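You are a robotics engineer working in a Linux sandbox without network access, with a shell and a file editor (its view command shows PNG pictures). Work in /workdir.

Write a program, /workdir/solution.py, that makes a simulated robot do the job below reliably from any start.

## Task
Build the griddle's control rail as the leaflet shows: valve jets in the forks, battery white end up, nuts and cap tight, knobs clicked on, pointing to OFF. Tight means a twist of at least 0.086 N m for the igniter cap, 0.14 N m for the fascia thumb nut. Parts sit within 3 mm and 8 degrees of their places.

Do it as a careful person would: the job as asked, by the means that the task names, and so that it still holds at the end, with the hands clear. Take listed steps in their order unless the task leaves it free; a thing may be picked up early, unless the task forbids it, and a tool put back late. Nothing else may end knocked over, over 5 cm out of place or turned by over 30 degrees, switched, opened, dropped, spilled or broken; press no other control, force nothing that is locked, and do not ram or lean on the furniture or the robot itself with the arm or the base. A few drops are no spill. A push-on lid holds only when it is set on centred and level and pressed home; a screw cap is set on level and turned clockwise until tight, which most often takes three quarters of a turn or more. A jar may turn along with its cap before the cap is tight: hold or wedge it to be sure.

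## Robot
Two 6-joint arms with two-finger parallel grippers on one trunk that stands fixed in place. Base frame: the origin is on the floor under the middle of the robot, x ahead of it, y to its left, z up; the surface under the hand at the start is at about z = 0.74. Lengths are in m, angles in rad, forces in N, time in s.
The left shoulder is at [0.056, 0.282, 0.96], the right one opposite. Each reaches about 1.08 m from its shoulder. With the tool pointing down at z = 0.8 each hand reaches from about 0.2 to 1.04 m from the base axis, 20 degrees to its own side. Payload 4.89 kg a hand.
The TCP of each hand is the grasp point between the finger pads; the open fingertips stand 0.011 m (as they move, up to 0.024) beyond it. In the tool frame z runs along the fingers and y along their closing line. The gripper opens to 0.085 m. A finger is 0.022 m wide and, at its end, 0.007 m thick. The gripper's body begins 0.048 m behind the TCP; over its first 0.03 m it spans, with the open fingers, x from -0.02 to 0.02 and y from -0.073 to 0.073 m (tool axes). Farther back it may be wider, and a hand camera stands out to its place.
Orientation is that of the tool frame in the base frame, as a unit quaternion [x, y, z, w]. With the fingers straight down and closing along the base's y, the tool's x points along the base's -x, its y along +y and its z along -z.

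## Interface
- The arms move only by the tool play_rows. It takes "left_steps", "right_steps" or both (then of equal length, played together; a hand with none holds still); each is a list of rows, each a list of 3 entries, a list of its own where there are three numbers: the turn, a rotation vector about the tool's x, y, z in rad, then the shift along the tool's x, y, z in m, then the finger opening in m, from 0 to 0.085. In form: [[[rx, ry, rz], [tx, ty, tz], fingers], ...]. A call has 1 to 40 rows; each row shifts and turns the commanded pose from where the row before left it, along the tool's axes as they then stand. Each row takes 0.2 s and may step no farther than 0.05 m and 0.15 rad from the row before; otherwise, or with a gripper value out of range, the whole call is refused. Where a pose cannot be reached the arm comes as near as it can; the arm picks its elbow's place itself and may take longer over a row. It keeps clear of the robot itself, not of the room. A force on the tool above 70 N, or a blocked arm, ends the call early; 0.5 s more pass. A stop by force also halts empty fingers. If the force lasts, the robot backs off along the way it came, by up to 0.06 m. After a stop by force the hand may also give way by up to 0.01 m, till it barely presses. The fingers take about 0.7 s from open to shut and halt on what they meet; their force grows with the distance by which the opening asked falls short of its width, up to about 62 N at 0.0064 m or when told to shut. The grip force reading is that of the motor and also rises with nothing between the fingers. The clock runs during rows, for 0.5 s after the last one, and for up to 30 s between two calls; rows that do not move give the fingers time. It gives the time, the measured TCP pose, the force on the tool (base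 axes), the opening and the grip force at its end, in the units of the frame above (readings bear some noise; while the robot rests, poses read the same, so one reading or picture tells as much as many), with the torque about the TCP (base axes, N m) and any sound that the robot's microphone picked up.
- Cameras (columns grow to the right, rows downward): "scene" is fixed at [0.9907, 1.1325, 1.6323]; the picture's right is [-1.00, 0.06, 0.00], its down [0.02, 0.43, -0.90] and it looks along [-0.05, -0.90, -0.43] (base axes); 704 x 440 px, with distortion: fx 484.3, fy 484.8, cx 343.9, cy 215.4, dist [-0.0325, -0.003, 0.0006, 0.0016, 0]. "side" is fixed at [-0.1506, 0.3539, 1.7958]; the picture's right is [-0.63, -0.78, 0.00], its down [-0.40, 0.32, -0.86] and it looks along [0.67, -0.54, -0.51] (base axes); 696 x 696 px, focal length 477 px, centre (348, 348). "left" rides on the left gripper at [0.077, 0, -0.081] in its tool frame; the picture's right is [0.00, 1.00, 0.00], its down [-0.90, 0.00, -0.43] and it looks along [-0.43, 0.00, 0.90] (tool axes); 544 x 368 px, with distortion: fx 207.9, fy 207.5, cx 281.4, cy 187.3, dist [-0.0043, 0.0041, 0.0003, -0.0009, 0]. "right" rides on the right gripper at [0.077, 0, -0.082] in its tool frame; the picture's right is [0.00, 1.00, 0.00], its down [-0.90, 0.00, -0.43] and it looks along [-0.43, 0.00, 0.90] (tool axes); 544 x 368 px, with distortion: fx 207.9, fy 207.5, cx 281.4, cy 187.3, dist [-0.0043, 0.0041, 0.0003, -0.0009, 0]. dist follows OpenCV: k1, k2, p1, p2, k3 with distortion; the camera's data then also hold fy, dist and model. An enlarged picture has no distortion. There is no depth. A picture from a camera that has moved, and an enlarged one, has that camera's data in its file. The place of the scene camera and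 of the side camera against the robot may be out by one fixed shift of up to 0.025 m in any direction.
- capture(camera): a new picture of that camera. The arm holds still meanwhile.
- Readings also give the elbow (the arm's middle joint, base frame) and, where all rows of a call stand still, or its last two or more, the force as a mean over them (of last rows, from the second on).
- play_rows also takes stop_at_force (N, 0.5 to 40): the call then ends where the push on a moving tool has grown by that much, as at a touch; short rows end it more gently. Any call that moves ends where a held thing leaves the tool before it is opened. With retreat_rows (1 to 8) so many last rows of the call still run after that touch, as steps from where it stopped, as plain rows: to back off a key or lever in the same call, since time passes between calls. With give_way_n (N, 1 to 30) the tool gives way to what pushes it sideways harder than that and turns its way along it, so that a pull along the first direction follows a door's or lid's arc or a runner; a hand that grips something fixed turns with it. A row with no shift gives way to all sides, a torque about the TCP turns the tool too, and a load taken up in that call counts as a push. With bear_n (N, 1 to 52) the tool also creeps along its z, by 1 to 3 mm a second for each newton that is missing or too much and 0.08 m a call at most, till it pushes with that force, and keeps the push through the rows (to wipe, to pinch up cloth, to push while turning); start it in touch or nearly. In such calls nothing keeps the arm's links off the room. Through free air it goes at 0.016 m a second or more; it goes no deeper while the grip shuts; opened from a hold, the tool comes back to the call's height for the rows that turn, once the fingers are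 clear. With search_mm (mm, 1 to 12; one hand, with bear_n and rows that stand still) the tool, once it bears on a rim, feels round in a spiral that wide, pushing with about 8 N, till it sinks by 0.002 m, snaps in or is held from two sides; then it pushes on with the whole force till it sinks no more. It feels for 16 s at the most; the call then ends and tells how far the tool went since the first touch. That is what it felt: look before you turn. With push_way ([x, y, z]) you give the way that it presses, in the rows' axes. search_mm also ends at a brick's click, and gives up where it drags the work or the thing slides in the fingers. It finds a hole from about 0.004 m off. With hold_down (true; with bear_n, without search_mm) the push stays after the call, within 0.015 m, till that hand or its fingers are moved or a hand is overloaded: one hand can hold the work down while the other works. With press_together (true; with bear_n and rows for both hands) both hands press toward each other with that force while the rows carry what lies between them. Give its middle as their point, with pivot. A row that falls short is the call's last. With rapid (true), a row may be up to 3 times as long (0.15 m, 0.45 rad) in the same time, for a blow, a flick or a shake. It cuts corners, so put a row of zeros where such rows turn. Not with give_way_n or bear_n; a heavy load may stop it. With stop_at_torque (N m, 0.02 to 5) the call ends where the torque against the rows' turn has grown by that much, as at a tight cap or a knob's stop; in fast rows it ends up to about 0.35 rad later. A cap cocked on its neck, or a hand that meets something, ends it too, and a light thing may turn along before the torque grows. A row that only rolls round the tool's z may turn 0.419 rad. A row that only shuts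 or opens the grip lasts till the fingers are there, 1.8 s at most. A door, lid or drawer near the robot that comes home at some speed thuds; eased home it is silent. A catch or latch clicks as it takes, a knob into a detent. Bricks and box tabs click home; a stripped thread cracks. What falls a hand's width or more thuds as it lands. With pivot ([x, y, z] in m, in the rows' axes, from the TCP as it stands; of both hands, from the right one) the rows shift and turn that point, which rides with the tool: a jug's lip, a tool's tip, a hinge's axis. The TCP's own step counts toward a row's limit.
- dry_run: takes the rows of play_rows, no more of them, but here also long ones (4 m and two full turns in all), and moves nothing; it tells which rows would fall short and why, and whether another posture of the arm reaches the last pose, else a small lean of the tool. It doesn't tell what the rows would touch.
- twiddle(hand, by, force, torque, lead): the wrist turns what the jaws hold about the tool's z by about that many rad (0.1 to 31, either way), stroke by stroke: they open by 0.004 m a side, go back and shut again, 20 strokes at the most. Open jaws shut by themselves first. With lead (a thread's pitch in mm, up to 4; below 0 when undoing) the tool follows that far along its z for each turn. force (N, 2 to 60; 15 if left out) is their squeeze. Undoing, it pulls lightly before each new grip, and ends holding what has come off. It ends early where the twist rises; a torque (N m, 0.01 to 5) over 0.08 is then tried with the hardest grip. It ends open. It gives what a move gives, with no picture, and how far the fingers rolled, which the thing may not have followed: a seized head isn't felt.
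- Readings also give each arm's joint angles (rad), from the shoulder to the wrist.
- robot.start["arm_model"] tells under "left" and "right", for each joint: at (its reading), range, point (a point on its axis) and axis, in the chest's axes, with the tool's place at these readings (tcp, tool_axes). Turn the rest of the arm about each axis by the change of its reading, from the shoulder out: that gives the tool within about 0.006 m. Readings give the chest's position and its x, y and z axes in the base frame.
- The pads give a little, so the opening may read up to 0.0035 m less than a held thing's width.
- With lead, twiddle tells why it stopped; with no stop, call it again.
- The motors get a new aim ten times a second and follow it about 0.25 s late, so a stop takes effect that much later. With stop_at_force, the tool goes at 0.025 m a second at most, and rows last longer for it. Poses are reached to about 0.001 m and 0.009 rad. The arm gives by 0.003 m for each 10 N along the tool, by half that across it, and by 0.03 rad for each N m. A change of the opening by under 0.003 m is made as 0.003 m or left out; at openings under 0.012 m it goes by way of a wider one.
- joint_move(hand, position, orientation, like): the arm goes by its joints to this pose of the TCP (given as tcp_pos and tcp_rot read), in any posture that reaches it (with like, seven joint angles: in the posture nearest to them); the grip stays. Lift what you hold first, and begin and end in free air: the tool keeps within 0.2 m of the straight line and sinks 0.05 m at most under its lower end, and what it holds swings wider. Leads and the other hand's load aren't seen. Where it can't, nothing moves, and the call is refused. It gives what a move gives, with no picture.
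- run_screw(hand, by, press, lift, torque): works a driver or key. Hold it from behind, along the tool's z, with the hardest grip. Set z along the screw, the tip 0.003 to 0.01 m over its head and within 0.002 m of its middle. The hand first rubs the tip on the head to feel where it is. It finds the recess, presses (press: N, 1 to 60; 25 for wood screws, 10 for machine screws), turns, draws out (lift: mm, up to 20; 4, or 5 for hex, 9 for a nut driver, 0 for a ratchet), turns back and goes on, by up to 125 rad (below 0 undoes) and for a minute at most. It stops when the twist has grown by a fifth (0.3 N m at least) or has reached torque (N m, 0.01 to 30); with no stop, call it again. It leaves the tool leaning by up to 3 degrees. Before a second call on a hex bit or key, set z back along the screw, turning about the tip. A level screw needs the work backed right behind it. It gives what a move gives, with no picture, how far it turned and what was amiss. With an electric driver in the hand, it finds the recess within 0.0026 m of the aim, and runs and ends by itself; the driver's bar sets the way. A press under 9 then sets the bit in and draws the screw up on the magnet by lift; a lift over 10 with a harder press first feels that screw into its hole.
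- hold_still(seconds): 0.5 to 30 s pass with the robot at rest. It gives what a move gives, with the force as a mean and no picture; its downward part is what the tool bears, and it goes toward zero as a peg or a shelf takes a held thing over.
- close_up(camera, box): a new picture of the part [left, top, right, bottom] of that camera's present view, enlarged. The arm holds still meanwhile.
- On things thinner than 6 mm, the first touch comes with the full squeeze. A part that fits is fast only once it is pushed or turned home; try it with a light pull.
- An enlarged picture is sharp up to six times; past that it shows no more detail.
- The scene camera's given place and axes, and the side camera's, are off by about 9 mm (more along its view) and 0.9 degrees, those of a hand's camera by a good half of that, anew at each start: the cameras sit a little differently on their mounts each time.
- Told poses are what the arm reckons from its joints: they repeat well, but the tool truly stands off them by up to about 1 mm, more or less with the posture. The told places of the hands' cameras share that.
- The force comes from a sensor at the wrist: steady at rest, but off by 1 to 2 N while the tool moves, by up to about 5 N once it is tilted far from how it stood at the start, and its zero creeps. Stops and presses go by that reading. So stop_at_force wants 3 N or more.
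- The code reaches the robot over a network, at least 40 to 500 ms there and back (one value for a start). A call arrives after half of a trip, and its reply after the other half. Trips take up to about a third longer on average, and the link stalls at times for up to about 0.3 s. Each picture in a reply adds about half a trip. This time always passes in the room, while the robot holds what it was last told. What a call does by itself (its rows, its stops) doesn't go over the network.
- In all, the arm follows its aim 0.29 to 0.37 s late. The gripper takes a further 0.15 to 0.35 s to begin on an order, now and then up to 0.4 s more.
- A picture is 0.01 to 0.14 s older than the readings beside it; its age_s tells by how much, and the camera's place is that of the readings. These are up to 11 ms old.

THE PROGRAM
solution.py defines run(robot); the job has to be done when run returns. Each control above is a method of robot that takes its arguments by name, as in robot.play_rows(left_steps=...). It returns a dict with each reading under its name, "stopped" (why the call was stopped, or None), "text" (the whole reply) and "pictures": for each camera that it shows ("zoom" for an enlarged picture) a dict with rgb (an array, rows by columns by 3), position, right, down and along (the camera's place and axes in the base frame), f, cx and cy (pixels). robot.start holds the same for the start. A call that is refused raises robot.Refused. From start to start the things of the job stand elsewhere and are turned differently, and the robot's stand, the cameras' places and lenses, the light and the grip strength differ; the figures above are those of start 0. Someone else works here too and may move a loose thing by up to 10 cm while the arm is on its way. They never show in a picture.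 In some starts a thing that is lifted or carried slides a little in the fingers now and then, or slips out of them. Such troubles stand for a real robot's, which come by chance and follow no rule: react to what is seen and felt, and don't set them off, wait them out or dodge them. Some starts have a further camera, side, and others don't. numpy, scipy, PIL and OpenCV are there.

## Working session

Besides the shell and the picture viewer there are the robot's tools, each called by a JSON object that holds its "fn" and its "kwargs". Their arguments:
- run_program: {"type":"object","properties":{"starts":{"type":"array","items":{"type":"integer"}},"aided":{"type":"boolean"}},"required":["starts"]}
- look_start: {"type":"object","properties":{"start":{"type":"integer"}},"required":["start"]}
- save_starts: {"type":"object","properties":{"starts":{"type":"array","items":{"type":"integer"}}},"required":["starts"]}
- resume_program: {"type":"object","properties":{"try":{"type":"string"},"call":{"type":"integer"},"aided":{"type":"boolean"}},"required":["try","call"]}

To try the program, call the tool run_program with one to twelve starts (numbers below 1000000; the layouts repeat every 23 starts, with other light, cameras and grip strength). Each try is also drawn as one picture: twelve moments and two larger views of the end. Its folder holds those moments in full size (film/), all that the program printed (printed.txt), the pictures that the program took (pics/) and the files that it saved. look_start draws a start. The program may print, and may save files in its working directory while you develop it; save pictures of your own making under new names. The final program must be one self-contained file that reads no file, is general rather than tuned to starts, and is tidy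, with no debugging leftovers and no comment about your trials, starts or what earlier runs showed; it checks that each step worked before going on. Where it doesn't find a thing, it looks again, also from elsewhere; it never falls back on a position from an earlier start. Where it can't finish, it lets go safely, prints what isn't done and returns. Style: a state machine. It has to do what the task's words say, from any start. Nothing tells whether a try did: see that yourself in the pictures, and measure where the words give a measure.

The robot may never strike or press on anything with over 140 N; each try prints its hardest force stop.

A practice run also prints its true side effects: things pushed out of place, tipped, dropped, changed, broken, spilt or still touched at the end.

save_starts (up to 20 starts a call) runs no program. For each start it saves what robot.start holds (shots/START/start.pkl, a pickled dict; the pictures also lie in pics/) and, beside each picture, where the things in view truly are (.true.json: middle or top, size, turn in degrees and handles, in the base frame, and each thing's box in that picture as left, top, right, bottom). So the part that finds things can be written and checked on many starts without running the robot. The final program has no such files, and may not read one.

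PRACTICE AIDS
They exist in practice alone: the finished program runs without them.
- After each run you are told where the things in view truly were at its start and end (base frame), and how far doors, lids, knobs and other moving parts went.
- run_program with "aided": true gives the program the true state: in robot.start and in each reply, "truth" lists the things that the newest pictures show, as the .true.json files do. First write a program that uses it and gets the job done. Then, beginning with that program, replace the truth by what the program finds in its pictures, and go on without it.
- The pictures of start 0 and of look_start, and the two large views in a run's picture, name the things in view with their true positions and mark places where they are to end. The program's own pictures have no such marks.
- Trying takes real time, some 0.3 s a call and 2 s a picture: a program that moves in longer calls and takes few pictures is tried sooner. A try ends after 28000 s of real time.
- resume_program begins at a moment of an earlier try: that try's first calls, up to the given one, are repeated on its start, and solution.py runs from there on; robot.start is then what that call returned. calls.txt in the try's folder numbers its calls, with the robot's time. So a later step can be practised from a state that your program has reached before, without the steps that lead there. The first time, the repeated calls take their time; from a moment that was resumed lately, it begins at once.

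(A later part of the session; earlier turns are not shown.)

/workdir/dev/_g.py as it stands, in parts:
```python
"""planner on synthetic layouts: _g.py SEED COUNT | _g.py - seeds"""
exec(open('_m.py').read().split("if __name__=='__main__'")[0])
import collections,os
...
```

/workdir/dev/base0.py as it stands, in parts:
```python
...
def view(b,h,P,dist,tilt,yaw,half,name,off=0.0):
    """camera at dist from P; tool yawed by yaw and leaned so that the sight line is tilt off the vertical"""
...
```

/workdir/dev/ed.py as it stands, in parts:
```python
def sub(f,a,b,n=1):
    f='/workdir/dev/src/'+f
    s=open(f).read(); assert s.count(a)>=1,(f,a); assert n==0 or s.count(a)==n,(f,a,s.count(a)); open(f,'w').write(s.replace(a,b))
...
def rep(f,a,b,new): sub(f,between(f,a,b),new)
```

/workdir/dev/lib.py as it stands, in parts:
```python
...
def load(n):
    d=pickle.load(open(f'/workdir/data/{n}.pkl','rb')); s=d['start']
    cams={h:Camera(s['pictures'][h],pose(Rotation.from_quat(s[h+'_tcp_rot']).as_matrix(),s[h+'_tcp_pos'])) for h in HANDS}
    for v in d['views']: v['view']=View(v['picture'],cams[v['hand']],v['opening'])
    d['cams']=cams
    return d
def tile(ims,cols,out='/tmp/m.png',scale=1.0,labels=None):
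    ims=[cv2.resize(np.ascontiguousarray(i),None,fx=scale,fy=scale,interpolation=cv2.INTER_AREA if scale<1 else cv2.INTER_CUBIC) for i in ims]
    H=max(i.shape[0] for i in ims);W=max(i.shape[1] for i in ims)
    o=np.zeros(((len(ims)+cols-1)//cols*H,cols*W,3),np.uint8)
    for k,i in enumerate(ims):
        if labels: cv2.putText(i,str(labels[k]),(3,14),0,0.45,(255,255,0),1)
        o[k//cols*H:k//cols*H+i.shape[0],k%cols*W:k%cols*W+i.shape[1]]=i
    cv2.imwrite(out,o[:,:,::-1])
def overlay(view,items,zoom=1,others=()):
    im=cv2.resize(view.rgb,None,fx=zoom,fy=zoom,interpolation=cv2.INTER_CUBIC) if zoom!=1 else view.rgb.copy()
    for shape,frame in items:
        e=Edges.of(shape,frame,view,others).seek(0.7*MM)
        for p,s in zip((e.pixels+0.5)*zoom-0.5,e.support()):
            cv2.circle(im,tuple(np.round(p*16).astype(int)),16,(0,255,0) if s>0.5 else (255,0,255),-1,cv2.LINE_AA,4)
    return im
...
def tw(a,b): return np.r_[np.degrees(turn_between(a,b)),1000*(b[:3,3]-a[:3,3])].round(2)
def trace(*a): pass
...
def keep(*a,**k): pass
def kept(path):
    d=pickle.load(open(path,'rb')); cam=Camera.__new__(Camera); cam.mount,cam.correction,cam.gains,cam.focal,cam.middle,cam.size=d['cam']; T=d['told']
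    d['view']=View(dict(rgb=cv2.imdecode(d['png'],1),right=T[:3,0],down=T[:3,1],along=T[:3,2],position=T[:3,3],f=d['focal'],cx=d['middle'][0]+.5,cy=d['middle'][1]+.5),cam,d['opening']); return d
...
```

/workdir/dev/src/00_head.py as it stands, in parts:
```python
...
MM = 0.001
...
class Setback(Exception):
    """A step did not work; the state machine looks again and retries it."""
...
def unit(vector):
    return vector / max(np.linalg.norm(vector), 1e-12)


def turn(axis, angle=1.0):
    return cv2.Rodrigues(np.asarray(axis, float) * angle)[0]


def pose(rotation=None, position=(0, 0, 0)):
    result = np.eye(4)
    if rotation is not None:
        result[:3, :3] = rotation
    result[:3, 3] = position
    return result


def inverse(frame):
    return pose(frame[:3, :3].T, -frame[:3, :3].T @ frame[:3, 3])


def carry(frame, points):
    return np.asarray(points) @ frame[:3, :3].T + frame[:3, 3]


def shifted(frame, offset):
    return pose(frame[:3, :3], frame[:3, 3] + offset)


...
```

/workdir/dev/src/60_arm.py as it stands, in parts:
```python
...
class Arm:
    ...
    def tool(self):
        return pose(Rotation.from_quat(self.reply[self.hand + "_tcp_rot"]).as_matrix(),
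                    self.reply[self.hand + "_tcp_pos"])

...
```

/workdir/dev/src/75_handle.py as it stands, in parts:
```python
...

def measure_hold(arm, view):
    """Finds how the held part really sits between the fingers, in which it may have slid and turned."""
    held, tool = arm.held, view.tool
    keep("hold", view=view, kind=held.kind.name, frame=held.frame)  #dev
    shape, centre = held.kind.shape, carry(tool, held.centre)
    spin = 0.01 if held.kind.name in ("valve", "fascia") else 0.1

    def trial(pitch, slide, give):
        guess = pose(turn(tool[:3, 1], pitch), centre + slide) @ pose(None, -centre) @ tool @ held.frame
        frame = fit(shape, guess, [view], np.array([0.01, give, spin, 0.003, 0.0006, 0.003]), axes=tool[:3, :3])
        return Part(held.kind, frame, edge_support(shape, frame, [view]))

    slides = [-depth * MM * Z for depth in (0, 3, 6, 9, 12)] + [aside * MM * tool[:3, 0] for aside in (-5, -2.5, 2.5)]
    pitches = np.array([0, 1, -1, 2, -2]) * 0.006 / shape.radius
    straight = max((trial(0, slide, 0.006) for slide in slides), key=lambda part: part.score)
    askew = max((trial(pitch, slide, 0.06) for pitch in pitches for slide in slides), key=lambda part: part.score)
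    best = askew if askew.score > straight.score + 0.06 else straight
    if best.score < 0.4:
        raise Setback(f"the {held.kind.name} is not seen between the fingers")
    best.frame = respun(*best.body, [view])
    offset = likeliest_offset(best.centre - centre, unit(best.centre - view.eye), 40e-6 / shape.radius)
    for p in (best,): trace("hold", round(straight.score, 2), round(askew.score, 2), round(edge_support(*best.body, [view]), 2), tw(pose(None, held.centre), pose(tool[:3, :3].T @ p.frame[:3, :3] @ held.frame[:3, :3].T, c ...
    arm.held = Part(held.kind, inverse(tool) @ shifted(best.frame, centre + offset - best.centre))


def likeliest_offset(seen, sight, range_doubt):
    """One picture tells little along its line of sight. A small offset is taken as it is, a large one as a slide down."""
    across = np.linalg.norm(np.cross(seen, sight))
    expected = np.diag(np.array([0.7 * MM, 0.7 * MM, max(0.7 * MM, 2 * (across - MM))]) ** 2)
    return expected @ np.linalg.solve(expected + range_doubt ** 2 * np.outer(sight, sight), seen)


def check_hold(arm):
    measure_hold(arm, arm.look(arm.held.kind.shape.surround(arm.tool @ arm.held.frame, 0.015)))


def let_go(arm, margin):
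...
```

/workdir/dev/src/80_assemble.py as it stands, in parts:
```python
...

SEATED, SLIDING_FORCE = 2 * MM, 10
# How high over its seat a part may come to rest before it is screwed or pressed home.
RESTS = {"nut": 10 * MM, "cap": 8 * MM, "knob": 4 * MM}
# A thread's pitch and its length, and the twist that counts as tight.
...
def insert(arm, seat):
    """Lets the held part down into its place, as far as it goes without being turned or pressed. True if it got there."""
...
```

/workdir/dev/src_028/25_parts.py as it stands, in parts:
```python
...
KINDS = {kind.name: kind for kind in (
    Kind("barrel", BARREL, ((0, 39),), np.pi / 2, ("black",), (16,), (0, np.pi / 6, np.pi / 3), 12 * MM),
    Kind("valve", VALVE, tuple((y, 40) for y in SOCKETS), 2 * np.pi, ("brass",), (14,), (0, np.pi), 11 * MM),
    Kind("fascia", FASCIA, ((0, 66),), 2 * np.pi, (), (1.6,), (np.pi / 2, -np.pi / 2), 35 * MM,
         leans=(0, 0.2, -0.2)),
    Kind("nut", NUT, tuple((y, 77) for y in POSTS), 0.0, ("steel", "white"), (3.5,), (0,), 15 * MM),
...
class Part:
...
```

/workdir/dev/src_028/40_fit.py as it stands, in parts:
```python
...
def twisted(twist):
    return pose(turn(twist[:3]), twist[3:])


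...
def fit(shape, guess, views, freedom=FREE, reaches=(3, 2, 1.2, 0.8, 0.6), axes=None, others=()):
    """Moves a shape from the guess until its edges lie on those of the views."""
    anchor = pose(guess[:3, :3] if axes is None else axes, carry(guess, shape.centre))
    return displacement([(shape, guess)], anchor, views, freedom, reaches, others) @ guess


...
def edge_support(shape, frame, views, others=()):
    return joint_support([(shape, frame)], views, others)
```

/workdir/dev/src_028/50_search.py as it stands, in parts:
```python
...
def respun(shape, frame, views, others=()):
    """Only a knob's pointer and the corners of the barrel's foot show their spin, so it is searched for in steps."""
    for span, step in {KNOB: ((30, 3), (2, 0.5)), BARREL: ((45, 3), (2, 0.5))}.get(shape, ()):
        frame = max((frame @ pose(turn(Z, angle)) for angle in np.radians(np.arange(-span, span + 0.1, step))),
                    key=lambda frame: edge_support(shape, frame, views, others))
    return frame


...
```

```bash
cd /workdir/dev; grep -E "^\[(16[0-9]|17[0-9]|18[0-9])\]" ../runs/033_start104/log.txt | grep -v "    \. \|truth" | cut -c1-230; cat > _y.py <<'EOF'
from lib import *
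import sys
d=kept(sys.argv[1]); view=d['view']; kind=KINDS[d['kind']]; held=Part(kind,d['frame']); tool=view.tool
shape, centre = held.kind.shape, carry(tool, held.centre)
spin = 0.01 if held.kind.name in ("valve", "fascia") else 0.1
def trial(pitch, slide, give):
    guess = pose(turn(tool[:3, 1], pitch), centre + slide) @ pose(None, -centre) @ tool @ held.frame
    frame = fit(shape, guess, [view], np.array([0.01, give, spin, 0.003, 0.0006, 0.003]), axes=tool[:3, :3])
    return Part(held.kind, frame, edge_support(shape, frame, [view]))
def rel(b): return tw(pose(None, held.centre), pose(tool[:3, :3].T @ b.frame[:3, :3] @ held.frame[:3, :3].T, carry(inverse(tool), b.centre)))
R=[trial(np.radians(p),(x*tool[:3,0]+y*tool[:3,1]+z*tool[:3,2])*MM,0.06) for p in range(-18,5,3) for x in (-3,0,3) for y in (0,1) for z in (5,8,11,14)]
R.sort(key=lambda b:-b.score)
for b in R[:12]: print(round(b.score,2),rel(b))
tile([overlay(view,[R[0].body],2)],1)
EOF
python3 _y.py ../runs/033_start104/hold_169.pk
```

```text
[160]    * close_up left t=None
[160] after 0.83 [ 0.11 -0.06 -0.16 -0.44  0.59  0.37]
[160] STATE tick_off
[160] DONE valve
[160] SAVED state2.pk
[160] STATE choose
[160] MOVE valve [669.4 372.1 784.1] yaw -85.7 tilt 0.0 s 0.80 ('left', True, 0.004) [0.7956 0.1147 0.7928]
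[160] STATE pick
[162]    * close_up left t=None
[162] refound valve [669.3 372.7 784.1] yaw -85.7 tilt 0.0 s 0.79 [-0.1342  0.5873  0.0041]
[164]    > 12 l {'stop_at_force': 5} [668.3 387.2 791.6] F [-0.5 -0.5  0. ] M [ 0.07 -0.07  0.01] w 0.0339 
[166] shut 0.0218 0.0221
[167]    > 7 l {'stop_at_force': 11} [667.8 387.3 821.3] F [-0.6  0.1 -1.4] M [ 0.   -0.09  0.  ] w 0.0221 
[167] STATE line_up
[169]    * close_up left t=None
[169] hold 0.52 0.61 0.61 [ -0.08 -16.88   0.02   1.41  -0.16   9.54] [ 0.89 -0.15 10.34]
[169] track 0.73 [ 0.    0.   -0.    0.3   0.46  0.87]
[169] counterpart [ 0.    0.   -0.    0.   -0.05  0.  ]
[169] STATE insert
[173]    > 10 l {'stop_at_force': 4} [787.9 114.7 856.6] F [ 0.5 -0.9  0.6] M [ 0.07 -0.05  0.04] w 0.0221 stopped in row 3 (left hand): the force on the tool changed by as much as was asked
[173] touch (17.87, array([-0.08, -0.46]), array([-0.28, -0.15, -0.12]))
[174]    > 6 l {'bear_n': 10} [787.8 114.6 856.5] F [-2.  -0.3  9.2] M [ 0.11 -0.05  0.05] w 0.0221 
[175]    * close_up left t=None
[175] hold 0.61 0.63 0.61 [0.38 0.   0.01 2.87 0.18 0.02] [2.23 0.2  1.06]
[175] height (17.45, array([ 2.44, -0.53]), array([ 0.18, -0.37,  0.12]))
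[176]    > 3 l {'bear_n': 10, 'search_mm': 4} [782.3 106.6 857. ] F [ 3.2 -1.3  6.1] M [-0.01 -0.11  0.02] w 0.0221 the left tool went since the first touch: [-0.0055, -0.008, 0.0004]
[177]    > 6 l {'bear_n': 10} [782.2 106.8 857. ] F [ 1.6 -2.   8. ] M [-0.02 -0.1   0.02] w 0.0221 
[178]    * close_up left t=None
[178] hold 0.62 0.74 0.74 [-0.21 10.89  0.07 -1.41  0.55  1.5 ] [-0.68  0.52  0.33]
[178] height (16.65, array([ 0.97, -9.97]), array([ -0.51, -11.51,  -3.56]))
[179]    > 6 l {'bear_n': 2} [781.6 107.4 857.2] F [ 1.4 -0.2  1.7] M [0.04 0.07 0.02] w 0.0221 
[179] STATE draw_back
[180]    > 6 l {'stop_at_force': 8} [781.3 107.5 872.2] F [ 0.3  0.4 -2. ] M [-0.04 -0.03 -0.02] w 0.0221 
[180] STATE line_up
[182]    * close_up left t=None
[182] hold 0.75 0.77 0.75 [-0.18  0.06  0.06 -1.26  0.17  1.78] [-0.48  0.14  0.52]
[182] track 0.68 [-0.    0.   -0.01 -0.12  0.12  1.13]
[182] counterpart [ 0.    0.   -0.    0.02 -0.05  0.  ]
[182] STATE insert
[186]    > 10 l {'stop_at_force': 4} [791.2 115.  856.5] F [-0.9 -2.6 -0.1] M [-0.1  -0.06  0.01] w 0.0221 stopped in row 5 (left hand): the force on the tool changed by as much as was asked
[186] touch (13.3, array([ 0.02, -1.04]), array([-0.21,  0.07,  0.28]))
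[187]    > 6 l {'bear_n': 10} [790.8 114.6 855.6] F [-3.7 -3.   8.2] M [-0.12 -0.01 -0.01] w 0.0221 
[188]    * close_up left t=None
[188] hold 0.78 0.79 0.78 [-0.11  0.01 -0.02 -0.52  0.08  0.82] [-0.17  0.07  0.26]
[188] height (12.12, array([-0.52, -1.56]), array([-0.31,  0.06,  0.18]))
[189]    > 3 l {'bear_n': 10, 'search_mm': 4} [790.2 114.1 846.8] F [-0.8 -0.8  0.7] M [ 0.03 -0.08  0.02] w 0.0221 the left tool went since the first touch: [-0.0007, -0.0005, -0.0089] | stopped in row 3 (left hand): it sank and 
0.65 [  0.33 -11.79  -0.17   2.61   0.44  13.52]
0.64 [  0.24 -14.61  -0.1    2.78   0.36  13.45]
0.64 [  0.16 -17.96  -0.03   2.96   0.15  13.33]
0.63 [ -0.1  -14.37   0.05   3.79  -0.14  10.69]
0.63 [ -0.08 -14.36  -0.     2.88  -0.15   8.  ]
0.63 [ 0.23 -3.08 -0.2   0.38  0.21 15.27]
0.62 [ 0.22 -3.92 -0.18  0.38  0.19 15.11]
0.62 [  0.09 -11.96  -0.08   2.48   0.77  13.68]
0.61 [  0.19 -10.88  -0.11   2.59   0.75  13.6 ]
0.61 [  0.05 -13.44  -0.05   2.55   0.77  13.46]
0.61 [ 0.2  -3.13 -0.22  1.2   0.22 14.1 ]
0.6 [ 0.11 -6.22 -0.15  1.57  0.2  14.35]
```

View /tmp/m.png

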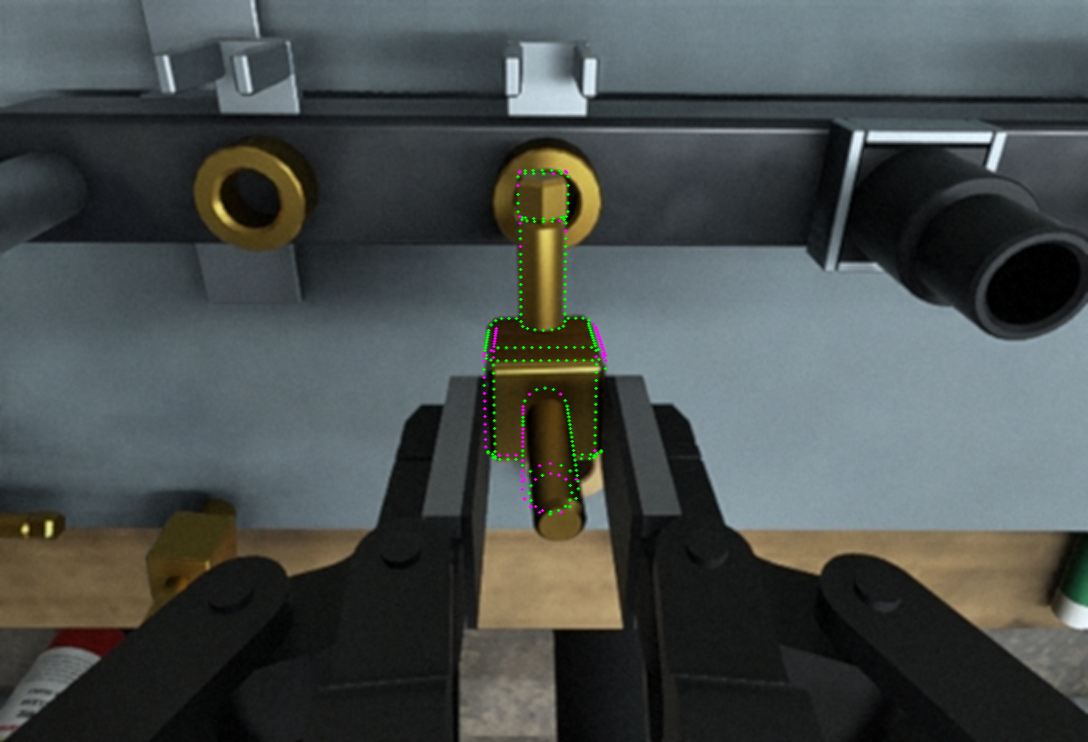

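```bash
cd /workdir/dev; cat > _y.py <<'EOF'
from lib import *
import sys
d=kept(sys.argv[1]); view=d['view']; kind=KINDS[d['kind']]; held=Part(kind,d['frame']); tool=view.tool
shape, centre = held.kind.shape, carry(tool, held.centre)
spin = 0.01 if held.kind.name in ("valve", "fascia") else 0.1
def trial(pitch, slide, give,roll):
    guess = pose(turn(tool[:3, 0], roll)@turn(tool[:3, 1], pitch), centre + slide) @ pose(None, -centre) @ tool @ held.frame
    frame = fit(shape, guess, [view], np.array([0.03, give, 0.03, 0.003, 0.001, 0.003]), axes=tool[:3, :3])
    return Part(held.kind, frame, edge_support(shape, frame, [view]))
def rel(b): return tw(pose(None, held.centre), pose(tool[:3, :3].T @ b.frame[:3, :3] @ held.frame[:3, :3].T, carry(inverse(tool), b.centre)))
R=[trial(np.radians(p),(x*tool[:3,0]+y*tool[:3,1]+z*tool[:3,2])*MM,0.06,r) for p in range(-15,5,4) for x in (-3,0,3) for y in (0,1.2) for z in (8,11,14) for r in (-0.03,0,0.03)]
R.sort(key=lambda b:-b.score)
for b in R[:12]: print(round(b.score,2),rel(b))
tile([overlay(view,[R[0].body],2)],1)
EOF
python3 _y.py ../runs/033_start104/hold_169.pk
```

```text
0.8 [ 2.5  -3.39 -0.55  0.65  0.51 14.87]
0.79 [ 2.31 -3.55 -0.59  0.8   0.59 14.62]
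0.79 [ 2.36 -3.75 -0.62  1.1   0.53 14.16]
0.78 [ 2.41 -4.04 -0.64  0.84  0.52 14.37]
0.78 [ 2.23 -4.12 -0.67  0.93  0.61 14.23]
0.78 [ 2.03 -3.57 -0.75  0.93  0.6  14.4 ]
0.77 [ 2.18 -3.78 -0.66  1.18  0.62 14.05]
0.77 [ 2.05 -4.2  -0.76  1.01  0.61 14.08]
0.77 [ 1.91 -3.81 -0.85  1.41  0.61 13.7 ]
0.76 [ 1.9  -4.21 -0.74  1.09  0.68 13.99]
0.76 [ 1.91 -3.62 -0.73  0.98  0.67 14.32]
0.76 [ 2.67 -1.56 -0.54  0.81  0.48 15.02]
```

View /tmp/m.png

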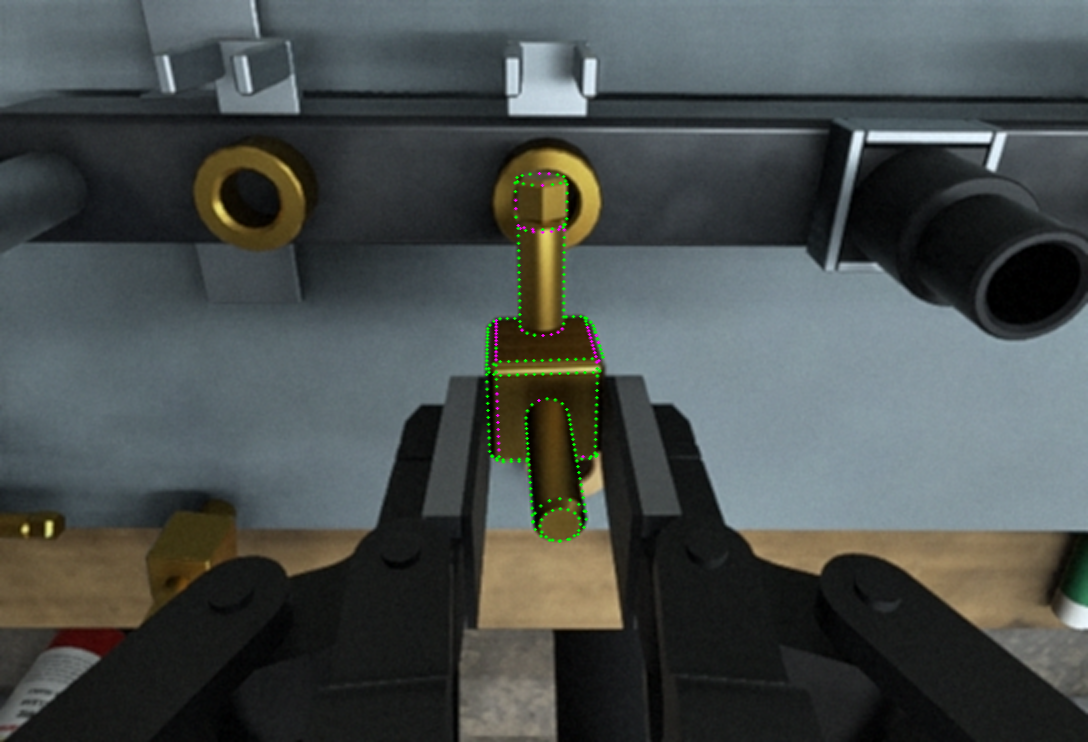

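```bash
cd /workdir/dev; cat > _w.py <<'EOF'
from lib import *
import sys,glob
from multiprocessing import Pool
cv2.setNumThreads(1)
def one(path):
    d=kept(path); view=d['view']; kind=KINDS[d['kind']]; held=Part(kind,d['frame']); tool=view.tool
    shape, centre = held.kind.shape, carry(tool, held.centre)
    spin = 0.01 if held.kind.name in ("valve", "fascia") else 0.1
    t0=time.process_time()
    def best_of(frame, twists, give):
        anchor = pose(tool[:3, :3], carry(frame, shape.centre))
        freedom = np.array([give / 2, give, spin, 0.003, 0.001, 0.003])
        frames = [fit(shape, anchor @ twisted(twist) @ inverse(anchor) @ frame, [view], freedom, axes=tool[:3, :3]) for twist in twists]
        return max((Part(held.kind, frame, edge_support(shape, frame, [view])) for frame in frames), key=lambda part: part.score)
    slides = [-depth * MM * tool[2, :3] for depth in (0, 3, 6, 9, 12, 15)] + [aside * MM * X for aside in (-5, -2.5, 2.5)]
    step = 0.006 / shape.radius
    straight = best_of(tool @ held.frame, [np.r_[0, 0, 0, slide + aside * MM * Y] for slide in slides for aside in (0, -1.2, 1.2)], 0.006)
    aside = (straight.centre - centre) @ tool[:3, 1]
    askew = best_of(tool @ held.frame, [np.r_[roll*step, pitch*step, 0, slide + aside * Y] for slide in slides for roll,pitch in ((0,0),(0,1),(0,-1),(0,2),(0,-2),(0.2,0),(-0.2,0))], 0.06)
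    first=askew
    jumps = np.diag([0.2 * step, 0.5 * step, 0, 2 * MM, MM, 2 * MM])[[0,1,3,4,5]]
    for _ in range(2):
        askew = best_of(askew.frame, np.vstack([np.zeros(6),jumps,-jumps]), 0.06)
    def rel(b): return b.score,tw(pose(None, held.centre), pose(tool[:3, :3].T @ b.frame[:3, :3] @ held.frame[:3, :3].T, carry(inverse(tool), b.centre)))
    return path,d['kind'],(rel(straight),rel(first),rel(askew)),time.process_time()-t0
if __name__=='__main__':
    files=sorted(glob.glob('../runs/033*/hold_*.pk')+glob.glob('../runs/028*/hold_*.pk'))
    with Pool(2) as p: out=p.map(one,files,chunksize=4)
    pickle.dump(out,open('/tmp/holds2.pk','wb'))
EOF
OMP_NUM_THREADS=1 OPENBLAS_NUM_THREADS=1 timeout 570 python3 _w.py; cat > _x.py <<'EOF'
import pickle,numpy as np
np.set_printoptions(precision=2,suppress=True,linewidth=200)
out=pickle.load(open('/tmp/holds2.pk','rb'))
print(len(out), np.mean([o[3] for o in out]))
for path,kind,(s,f,a),t in out:
    if a[0]>s[0]+0.05: print(path[8:],kind,round(s[0],2),s[1][3:],'|',round(f[0],2),f[1],'|',round(a[0],2),a[1])
print(np.percentile([max(s[0],a[0]) for _,_,(s,f,a),_ in out],[0,1,5,20,50]))
EOF
python3 _x.py
```

```text
586 1.038006927221843
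028_start33/hold_168.pk valve 0.72 [ 1.24 -0.05  0.25] | 0.78 [ 0.7   1.17 -0.03  0.19 -0.3   1.64] | 0.78 [ 0.69  0.98 -0.09  0.46 -0.23  1.33]
028_start43/hold_140.pk valve 0.77 [-1.04 -0.21  0.19] | 0.84 [ 1.16 -0.3   0.   -1.13 -0.36  0.32] | 0.84 [ 1.08 -0.41 -0.01 -0.95 -0.33  0.12]
028_start43/hold_207.pk valve 0.8 [ 0.19 -0.9   0.24] | 0.85 [-0.94  0.17  0.03 -0.09 -0.64  0.64] | 0.85 [-0.98  0.16  0.03 -0.05 -0.59  0.6 ]
028_start43/hold_271.pk fascia 0.47 [-1.31  0.15  2.62] | 0.62 [-0.05  1.78 -0.09  0.13 -0.03 -0.04] | 0.61 [-0.01  1.82 -0.09  0.12  0.04 -0.06]
028_start43/hold_353.pk battery 0.83 [-0.73 -0.03  0.88] | 0.93 [-0.96 -0.14  0.04  0.16 -0.06 -0.32] | 0.94 [-1.06  0.    0.5  -0.1  -0.07  0.07]
028_start47/hold_204.pk valve 0.7 [-1.19 -0.04  0.82] | 0.75 [ 1.19 -0.26  0.03 -0.76 -0.05  0.37] | 0.75 [ 1.01 -0.41  0.05 -1.16 -0.03  0.79]
028_start47/hold_268.pk fascia 0.76 [-1.16 -0.32  5.85] | 0.84 [ 0.15  0.9   0.15 -0.77 -0.11  4.87] | 0.84 [ 0.19  0.91  0.12 -0.77 -0.05  4.86]
028_start48/hold_189.pk valve 0.69 [-1.03 -0.42 -0.29] | 0.75 [ 1.22 -0.44 -0.06 -0.47 -1.08 -1.  ] | 0.76 [ 1.1  -0.87 -0.08  0.16 -1.14 -1.87]
028_start48/hold_310.pk battery 0.83 [-0.21 -0.62  0.99] | 0.92 [-0.92  0.02  0.16 -0.4  -0.66  1.3 ] | 0.92 [-0.96  0.06  0.23 -0.41 -0.64  1.33]
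028_start52/hold_132.pk valve 0.69 [-1.71 -0.31  1.79] | 0.79 [ 1.2  -0.46  0.12 -1.59 -0.87  1.49] | 0.8 [ 1.   -0.43  0.26 -1.56 -0.8   1.49]
028_start52/hold_203.pk valve 0.67 [-0.16 -0.3   1.75] | 0.77 [ 1.31 -0.02  0.04 -0.26 -0.93  1.81] | 0.78 [ 1.52  0.26  0.07 -0.64 -1.1   2.24]
028_start52/hold_249.pk fascia 0.47 [-0.32 -0.02 -1.64] | 0.84 [-0.02  1.77  0.15  0.   -0.13  0.02] | 0.84 [-0.07  1.77  0.15  0.02 -0.09  0.02]
028_start52/hold_333.pk battery 0.82 [-0.69 -0.72  1.75] | 0.92 [-0.93  0.14  0.42 -0.6  -0.66  1.71] | 0.91 [-1.08  0.24  1.15 -0.74 -0.69  1.92]
028_start54/hold_124.pk valve 0.76 [ 0.11 -0.25  0.13] | 0.81 [ 1.15 -0.42 -0.01  0.71 -0.69 -0.59] | 0.82 [ 1.19 -0.43 -0.05  0.61 -0.73 -0.51]
028_start54/hold_169.pk valve 0.74 [ 0.49 -1.18 -0.03] | 0.79 [-0.87 -0.44  0.04  0.48 -1.    0.1 ] | 0.79 [-0.98 -0.52 -0.01  0.44 -1.02  0.14]
028_start59/hold_127.pk valve 0.74 [0.32 0.07 3.47] | 0.78 [-0.4  -2.34 -0.1  -0.47  0.18  4.65] | 0.8 [-0.18 -3.19 -0.2  -0.49  0.11  4.34]
028_start59/hold_174.pk valve 0.69 [ 1.03  0.49 12.56] | 0.77 [-0.25 -2.71 -0.02  0.84  0.61 11.99] | 0.78 [-0.45 -3.2  -0.11  1.41  0.7  11.17]
028_start59/hold_320.pk battery 0.82 [-1.16 -0.02  0.53] | 0.88 [ 1.67  0.15  0.43 -1.34  0.17  0.82] | 0.88 [ 1.49  0.45  0.91 -1.79  0.13  1.47]
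028_start61/hold_124.pk barrel 0.78 [-2.08 -0.84 -0.06] | 0.83 [-0.75 -0.39  0.16 -2.31 -0.64  0.02] | 0.83 [-0.79 -0.5   0.2  -2.24 -0.66 -0.09]
028_start61/hold_177.pk valve 0.73 [-1.47 -0.79 -0.26] | 0.79 [-0.75 -0.24 -0.   -1.49 -0.73 -0.22] | 0.79 [-0.96 -0.65 -0.08 -0.96 -0.68 -0.77]
028_start61/hold_297.pk fascia 0.41 [0.19 0.05 3.09] | 0.73 [ 0.47  2.19 -0.07  0.15 -0.29 -0.14] | 0.72 [ 0.81  2.2  -0.11  0.19 -0.31 -0.2 ]
028_start65/hold_163.pk valve 0.72 [ 0.08 -1.28 -0.48] | 0.82 [-1.    0.73 -0.02 -0.38 -1.09  0.18] | 0.82 [-0.89  0.72 -0.11 -0.31 -1.13  0.11]
028_start65/hold_356.pk battery 0.79 [-1.1  -0.39  2.12] | 0.86 [-1.72  0.43 -0.52 -1.33 -0.62  2.53] | 0.87 [-1.55  0.8  -0.91 -1.93 -0.6   3.39]
028_start69/hold_136.pk valve 0.77 [ 0.13 -1.15 -0.21] | 0.84 [-1.01 -0.73  0.08 -0.   -1.01 -0.01] | 0.84 [-0.93 -0.92  0.22  0.16 -0.99 -0.18]
028_start69/hold_157.pk valve 0.69 [ 0.69 -1.26  0.66] | 0.8 [-1.34 -0.11  0.15  0.33 -0.92  1.04] | 0.8 [-1.18 -0.33  0.39  0.46 -0.94  0.8 ]
028_start69/hold_186.pk valve 0.64 [ 0.21 -1.15  2.18] | 0.76 [ 0.08  6.04  0.12 -2.07 -1.04  5.51] | 0.79 [ 0.02  4.47  0.3  -1.34 -1.03  4.34]
028_start69/hold_323.pk battery 0.87 [-1.65 -0.53  2.36] | 0.92 [-0.73 -0.18 -0.61 -1.13 -0.52  1.51] | 0.93 [-0.81  0.09 -1.23 -1.56 -0.52  2.24]
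028_start73/hold_165.pk valve 0.76 [-1.08 -1.93  0.43] | 0.83 [-0.94 -0.15  0.06 -1.25 -1.74  0.62] | 0.83 [-0.97 -0.04  0.11 -1.35 -1.68  0.77]
028_start73/hold_204.pk valve 0.6 [-0.88 -1.49  8.33] | 0.75 [ 0.35  3.75 -0.05  1.04 -1.76  4.91] | 0.77 [ 0.3   4.77 -0.11  0.38 -1.72  5.97]
028_start73/hold_284.pk fascia 0.32 [-0.37 -0.37 -0.33] | 0.63 [-0.1  -2.04 -0.21 -1.23 -0.78  0.27] | 0.63 [-0.03 -2.05 -0.21 -1.23 -0.83  0.26]
028_start73/hold_287.pk fascia 0.29 [-0.01  0.49  2.69] | 0.57 [ 0.09 -2.47 -0.08 -0.31 -0.05 -0.43] | 0.57 [ 0.54 -2.48 -0.08 -0.31 -0.15 -0.48]
028_start73/hold_370.pk battery 0.82 [-0.64 -0.91  1.39] | 0.89 [-1.75  0.38 -0.52 -1.07 -1.13  2.16] | 0.89 [-1.67  0.42 -1.16 -1.14 -1.15  2.23]
028_start88/hold_105.pk barrel 0.74 [-0.95 -1.21  2.16] | 0.8 [-0.95 -0.37  0.46 -0.93 -0.97  2.05] | 0.8 [-0.87 -0.42  0.51 -0.88 -0.97  1.99]
028_start88/hold_160.pk valve 0.69 [-1.3  -1.04  0.63] | 0.77 [ 0.85  0.39  0.02 -1.39 -1.23  0.76] | 0.77 [ 1.09  0.81 -0.02 -1.67 -1.31  1.14]
028_start88/hold_212.pk valve 0.71 [-2.23 -0.95  0.41] | 0.77 [ 1.32  0.38 -0.05 -2.71 -1.36  0.81] | 0.77 [ 0.89  0.74 -0.03 -2.77 -1.17  1.08]
028_start88/hold_344.pk battery 0.79 [-0.78 -0.54  0.89] | 0.89 [-1.38  0.16  0.12 -0.86 -0.73  1.06] | 0.89 [-1.26  0.21 -0.49 -0.91 -0.76  1.15]
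033_start100/hold_161.pk valve 0.7 [ 1.27 -1.26 -0.93] | 0.75 [-0.68 -1.16  0.09  1.16 -1.15 -0.95] | 0.75 [-0.82 -1.41  0.14  1.13 -1.13 -0.95]
033_start100/hold_167.pk valve 0.61 [-2.64 -0.37  1.51] | 0.76 [-0.51  8.72  0.08 -0.12 -0.46 -1.4 ] | 0.76 [-0.58  8.67  0.27 -0.2  -0.46 -1.36]
033_start100/hold_201.pk valve 0.61 [-0.61 -0.24  0.3 ] | 0.73 [-0.66  8.51  0.   -0.16 -0.38 -1.31] | 0.73 [-0.86  8.36  0.22 -0.15 -0.34 -1.3 ]
033_start100/hold_317.pk battery 0.77 [-0.66 -0.53  1.72] | 0.93 [-1.39  0.2  -0.33 -0.23 -0.75  1.07] | 0.93 [-1.26  0.21 -0.54 -0.17 -0.75  1.01]
033_start101/hold_174.pk valve 0.78 [ 0.19 -0.03 -0.15] | 0.83 [-0.23  1.77  0.18 -0.8  -0.04  1.59] | 0.84 [-0.03  2.33  0.26 -1.39 -0.16  2.33]
033_start101/hold_251.pk valve 0.78 [0.3  1.13 0.5 ] | 0.83 [ 0.81  0.05  0.08 -0.03  1.01  0.89] | 0.83 [ 1.03  0.29  0.13 -0.23  0.89  1.17]
033_start101/hold_270.pk valve 0.71 [-2.98 -0.02 -1.04] | 0.79 [-0.99  1.09  0.06 -3.96  0.26  0.34] | 0.79 [-0.88  1.13  0.07 -3.88  0.25  0.26]
033_start101/hold_303.pk valve 0.77 [0.79 1.21 0.55] | 0.83 [0.79 0.   0.06 0.67 1.04 0.74] | 0.83 [0.95 0.17 0.11 0.55 0.96 0.94]
033_start101/hold_551.pk knob 0.73 [0.94 0.97 0.78] | 0.82 [ 0.47  2.94  0.34 -0.07  0.73  2.16] | 0.83 [ 0.85  3.29  0.52 -0.12  0.64  2.34]
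033_start103/hold_154.pk valve 0.7 [ 0.09  0.18 -0.98] | 0.77 [-1.27  0.52  0.07 -0.82  0.78 -0.01] | 0.77 [-1.49  0.35  0.2  -0.43  0.92 -0.39]
033_start104/hold_122.pk valve 0.67 [-1.42  0.84  9.84] | 0.8 [-0.1  -7.01 -0.15 -1.6   0.87  8.41] | 0.81 [-0.24 -6.52 -0.37 -2.02  0.94  9.01]
033_start104/hold_169.pk valve 0.57 [ 0.76  0.26 15.43] | 0.8 [ 2.78 -2.72 -0.15  0.23  0.46 15.61] | 0.8 [ 2.8  -3.05 -0.32  0.24  0.45 15.52]
033_start104/hold_175.pk valve 0.59 [ 2.61 -0.07  0.38] | 0.68 [ 1.95 10.8   0.11  2.64  0.44  0.16] | 0.76 [ 2.73 13.    0.07  1.    0.51  3.08]
033_start104/hold_178.pk valve 0.63 [-0.89  0.86  2.06] | 0.76 [-0.56 10.74  0.07 -1.34  0.72  1.36] | 0.78 [-0.54 11.89  0.2  -2.29  0.76  3.05]
033_start104/hold_182.pk valve 0.75 [-1.28  0.24  1.81] | 0.78 [-0.41  0.74 -0.09 -1.69  0.29  2.58] | 0.8 [-0.47  1.4  -0.2  -2.69  0.34  4.03]
033_start104/hold_238.pk valve 0.72 [-0.92  1.45  1.18] | 0.8 [ 1.23 -1.05  0.03 -0.99  1.15  1.14] | 0.8 [ 1.09 -1.62 -0.   -0.64  1.19  0.78]
033_start104/hold_378.pk fascia 0.51 [ 1.   -1.39  8.88] | 0.83 [-0.08  1.88  0.02  1.27  0.    4.76] | 0.84 [-0.12  1.87  0.    1.21  0.09  4.83]
033_start104/hold_595.pk nut 0.68 [-2.    0.98  0.43] | 0.82 [-6.05  0.05  1.52 -1.77  0.75  0.25] | 0.88 [-11.08  -0.23  -0.22  -1.71   0.76   0.33]
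033_start105/hold_159.pk valve 0.75 [-1.61  1.3  -0.8 ] | 0.79 [ 1.07  0.26 -0.04 -1.74  0.91 -0.59] | 0.8 [ 0.96 -0.17 -0.09 -1.45  0.94 -1.03]
033_start105/hold_179.pk valve 0.7 [0.3  1.26 3.09] | 0.81 [-1.43 -0.4  -0.06  0.45  1.39  2.96] | 0.81 [-1.46 -0.5  -0.14  0.52  1.4   2.88]
033_start105/hold_185.pk valve 0.67 [-0.09  0.95 -0.06] | 0.8 [-1.66 -0.11 -0.02 -0.17  0.94  0.05] | 0.8 [-1.66 -0.12 -0.05 -0.18  0.94  0.06]
033_start105/hold_251.pk fascia 0.43 [-1.3   0.27  2.46] | 0.57 [-0.14  1.59 -0.12  0.07  0.18  0.16] | 0.57 [-0.33  1.61 -0.13  0.07  0.15  0.13]
033_start105/hold_329.pk battery 0.89 [-1.05  1.14  0.67] | 0.94 [ 0.59 -0.38  0.09 -0.85  1.13  0.32] | 0.95 [ 0.66 -0.33  0.01 -0.97  1.14  0.48]
033_start106/hold_311.pk nut 0.8 [-2.94  1.11  7.46] | 0.83 [-0.1   0.78 -0.14 -2.95  1.11  7.57] | 0.89 [-0.05 13.43  0.15 -1.8   1.11  7.81]
033_start106/hold_493.pk knob 0.71 [ 0.67  0.95 -0.22] | 0.77 [ 0.31  2.13 -2.34  0.67  0.97 -0.03] | 0.78 [ 0.52  2.26 -2.37  0.81  0.98 -0.18]
033_start108/hold_205.pk valve 0.68 [0.38 0.83 0.02] | 0.72 [ 1.25  2.24  0.02 -0.32  0.68  0.25] | 0.74 [ 1.01  6.    0.01  0.09  0.59 -0.09]
033_start108/hold_220.pk valve 0.72 [-0.16  0.47  1.11] | 0.78 [-0.35  1.27  0.15 -0.85  0.34  2.23] | 0.79 [-0.75  1.52  0.33 -0.99  0.45  2.39]
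033_start108/hold_393.pk cap 0.83 [-0.58  0.81  1.8 ] | 0.86 [ 0.06 17.42 -0.19  1.47  0.68  4.51] | 0.9 [ 3.58 17.31 -1.22  1.19  0.23  4.9 ]
033_start110/hold_142.pk valve 0.73 [0.23 1.14 1.91] | 0.83 [ 0.02  2.26 -0.06 -0.06  1.19  3.2 ] | 0.85 [-0.07  2.89 -0.04 -0.49  1.19  3.83]
033_start110/hold_179.pk valve 0.68 [ 0.9   0.07 -0.67] | 0.77 [-1.55  0.3   0.05  0.21  0.7   0.35] | 0.79 [-1.96  0.23  0.12  0.15  0.93  0.38]
033_start110/hold_193.pk valve 0.67 [ 2.43  0.49 -0.28] | 0.8 [-0.33  2.79  0.1   1.05  0.68  2.94] | 0.81 [-0.4   3.3   0.25  0.59  0.71  3.65]
033_start110/hold_208.pk valve 0.73 [0.01 1.28 2.23] | 0.8 [ 0.07  1.8  -0.09 -0.42  1.29  3.4 ] | 0.81 [-0.07  2.09 -0.22 -0.65  1.31  3.74]
033_start110/hold_543.pk knob 0.75 [ 0.7   1.15 -0.37] | 0.81 [-0.11  1.83 -0.2   0.61  1.11 -0.05] | 0.81 [-0.13  1.94 -0.23  0.58  1.12  0.02]
033_start111/hold_201.pk valve 0.7 [-0.16 -1.16  1.83] | 0.76 [ 0.01  1.95 -0.03  0.87 -1.16  0.34] | 0.81 [-0.08  3.09 -0.14  0.35 -1.1   1.39]
033_start111/hold_216.pk valve 0.76 [ 0.82 -0.7   2.15] | 0.83 [ 0.13  2.35 -0.01 -0.21 -0.83  4.4 ] | 0.84 [ 0.17  2.7  -0.03 -0.45 -0.84  4.8 ]
033_start111/hold_369.pk battery 0.85 [-0.58 -0.25  0.99] | 0.91 [-1.62  0.4  -0.33 -0.98 -0.52  1.74] | 0.91 [-1.56  0.32 -0.61 -0.85 -0.55  1.52]
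033_start113/hold_165.pk valve 0.78 [-1.33 -0.25  1.25] | 0.85 [-0.9  -1.03  0.13 -1.03 -0.17  1.08] | 0.85 [-0.93 -1.16  0.21 -0.97 -0.16  0.98]
033_start114/hold_160.pk valve 0.74 [ 0.99  1.01 -0.36] | 0.79 [-0.98 -0.19  0.09  1.06  1.43 -0.51] | 0.8 [-0.94 -0.22  0.2   1.06  1.42 -0.46]
033_start114/hold_174.pk valve 0.7 [ 0.64  0.72 -0.25] | 0.78 [-1.2  -0.52  0.2   1.19  1.13 -1.04] | 0.79 [-1.22 -0.72  0.54  1.47  1.14 -1.43]
033_start114/hold_324.pk nut 0.83 [-0.64  1.13  0.67] | 0.89 [ 5.56 -1.1  -0.68 -1.04  0.95  1.07] | 0.9 [ 5.56 -2.19 -1.18 -1.11  0.95  1.14]
033_start114/hold_338.pk nut 0.83 [-1.93  1.08  3.37] | 0.84 [ 0.02 -0.05 -0.06 -2.1   1.03  3.54] | 0.9 [ 0.15  2.67 -0.39 -2.59  1.01  4.  ]
033_start114/hold_370.pk battery 0.73 [-0.79  0.27 -0.41] | 0.8 [ 1.41 -0.29 -0.23 -1.16  0.72  0.08] | 0.8 [ 1.25 -0.3  -0.05 -1.24  0.71  0.18]
033_start114/hold_404.pk cap 0.82 [-1.61  1.32  3.36] | 0.9 [-0.19  2.69 -0.51 -0.51  1.15  2.87] | 0.92 [-0.52  4.68  0.11 -0.41  1.11  3.28]
033_start114/hold_599.pk knob 0.7 [0.42 1.01 1.58] | 0.81 [-3.12  3.55 -0.64  0.74  0.91  1.61] | 0.81 [-3.08  3.96 -0.53  0.59  0.89  1.92]
033_start99/hold_124.pk valve 0.69 [-0.53  0.15  0.85] | 0.78 [-1.3  -0.06  0.04 -0.71  0.68  0.94] | 0.78 [-1.42 -0.01  0.13 -0.67  0.77  0.92]
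033_start99/hold_160.pk valve 0.69 [ 0.38  0.02 -0.19] | 0.74 [-1.22  0.49  0.13 -0.35  0.53  0.79] | 0.77 [-1.65  0.32  0.22 -0.23  0.77  0.6 ]
033_start99/hold_311.pk battery 0.86 [-1.5   0.15  0.71] | 0.91 [ 1.56  0.32  0.34 -1.48  0.36  0.87] | 0.91 [ 1.49  0.38  0.58 -1.54  0.38  0.96]
[0.55 0.62 0.75 0.78 0.82]
```

```bash
cd /workdir/dev; python3 - <<'EOF'
import sys; sys.path.insert(0,'/workdir/dev')
from ed import *
rep('75_handle.py','def measure_hold(arm, view):','def check_hold(arm):','''def measure_hold(arm, view):
    """Finds how the held part really sits between the fingers, in which it may have slid and turned."""
    held, tool = arm.held, view.tool
    keep("hold", view=view, kind=held.kind.name, frame=held.frame)  #dev
    shape, centre = held.kind.shape, carry(tool, held.centre)
    spin = 0.01 if held.kind.name in ("valve", "fascia") else 0.1
    slides = [-depth * MM * tool[2, :3] for depth in range(0, 16, 3)] + [along * MM * X for along in (-5, -2.5, 2.5)]

    def best_of(turns, asides, give):
        guesses = (tool @ pose(turn(angles), held.centre + slide + aside * Y) @ pose(None, -held.centre) @ held.frame
                   for angles, aside, slide in itertools.product(turns, asides, slides))
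        frames = [fit(shape, guess, [view], np.array([*give, spin, 0.003, 0.001, 0.003]), axes=tool[:3, :3])
                  for guess in guesses]
        return max((Part(held.kind, frame, edge_support(shape, frame, [view])) for frame in frames),
                   key=lambda part: part.score)

    straight = best_of([np.zeros(3)], (0, -1.2 * MM, 1.2 * MM), (0.012, 0.006))
    askew = best_of([0.006 / shape.radius * pitch * Y for pitch in range(-2, 3)] + [0.025 * X, -0.025 * X],
                    [(straight.centre - centre) @ tool[:3, 1]], (0.03, 0.06))
    best = askew if askew.score > straight.score + 0.06 else straight
    if best.score < 0.4:
        raise Setback(f"the {held.kind.name} is not seen between the fingers")
    best.frame = respun(*best.body, [view])
    offset = likeliest_offset(best.centre - centre, unit(best.centre - view.eye), tool[:3, 1], 40e-6 / shape.radius)
    for p in (best,): trace("hold", round(straight.score, 2), round(askew.score, 2), round(edge_support(*best.body, [view]), 2), tw(pose(None, held.centre), pose(tool[:3, :3].T @ p.frame[:3, :3] @ held.frame[:3, :3].T, carry(inverse(tool), p.centre))), (1000 * offset @ tool[:3, :3]).round(2) if p is best else "")  #dev
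    arm.held = Part(held.kind, inverse(tool) @ shifted(best.frame, centre + offset - best.centre))


def likeliest_offset(seen, sight, closing, range_doubt):
    """One picture tells little along its line of sight. A small offset is taken as it is, a large one as a slide down."""
    slid = abs(seen @ np.cross(sight, closing))
    expected = np.diag(np.array([0.7 * MM, 0.7 * MM, max(0.7 * MM, 2 * (slid - 0.8 * MM))]) ** 2)
    return expected @ np.linalg.solve(expected + range_doubt ** 2 * np.outer(sight, sight), seen)


''')
sub('80_assemble.py','SEATED, SLIDING_FORCE = 2 * MM, 10','SEATED, SLIDING_FORCE = 4.5 * MM, 10')
sub('80_assemble.py','RESTS = {"nut": 10 * MM, "cap": 8 * MM, "knob": 4 * MM}','RESTS = {"nut": 11 * MM, "cap": 8 * MM, "knob": 7 * MM}')
EOF
grep -n "RESTS\|SEATED" src/*.py; ./lg.sh 033_start106 '^\[25[89]\]' 30 260
```

```text
src/80_assemble.py:6:SEATED, SLIDING_FORCE = 4.5 * MM, 10
src/80_assemble.py:8:RESTS = {"nut": 11 * MM, "cap": 8 * MM, "knob": 7 * MM}
src/80_assemble.py:113:    down = sink(arm, seat, RESTS.get(arm.held.kind.name, SEATED))
src/90_job.py:138:        return self.fasten if offset[2] < RESTS.get(move.part.kind.name, -np.inf) else self.draw_backawk: warning: escape sequence `\[' treated as plain `['
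awk: warning: escape sequence `\]' treated as plain `]'
```

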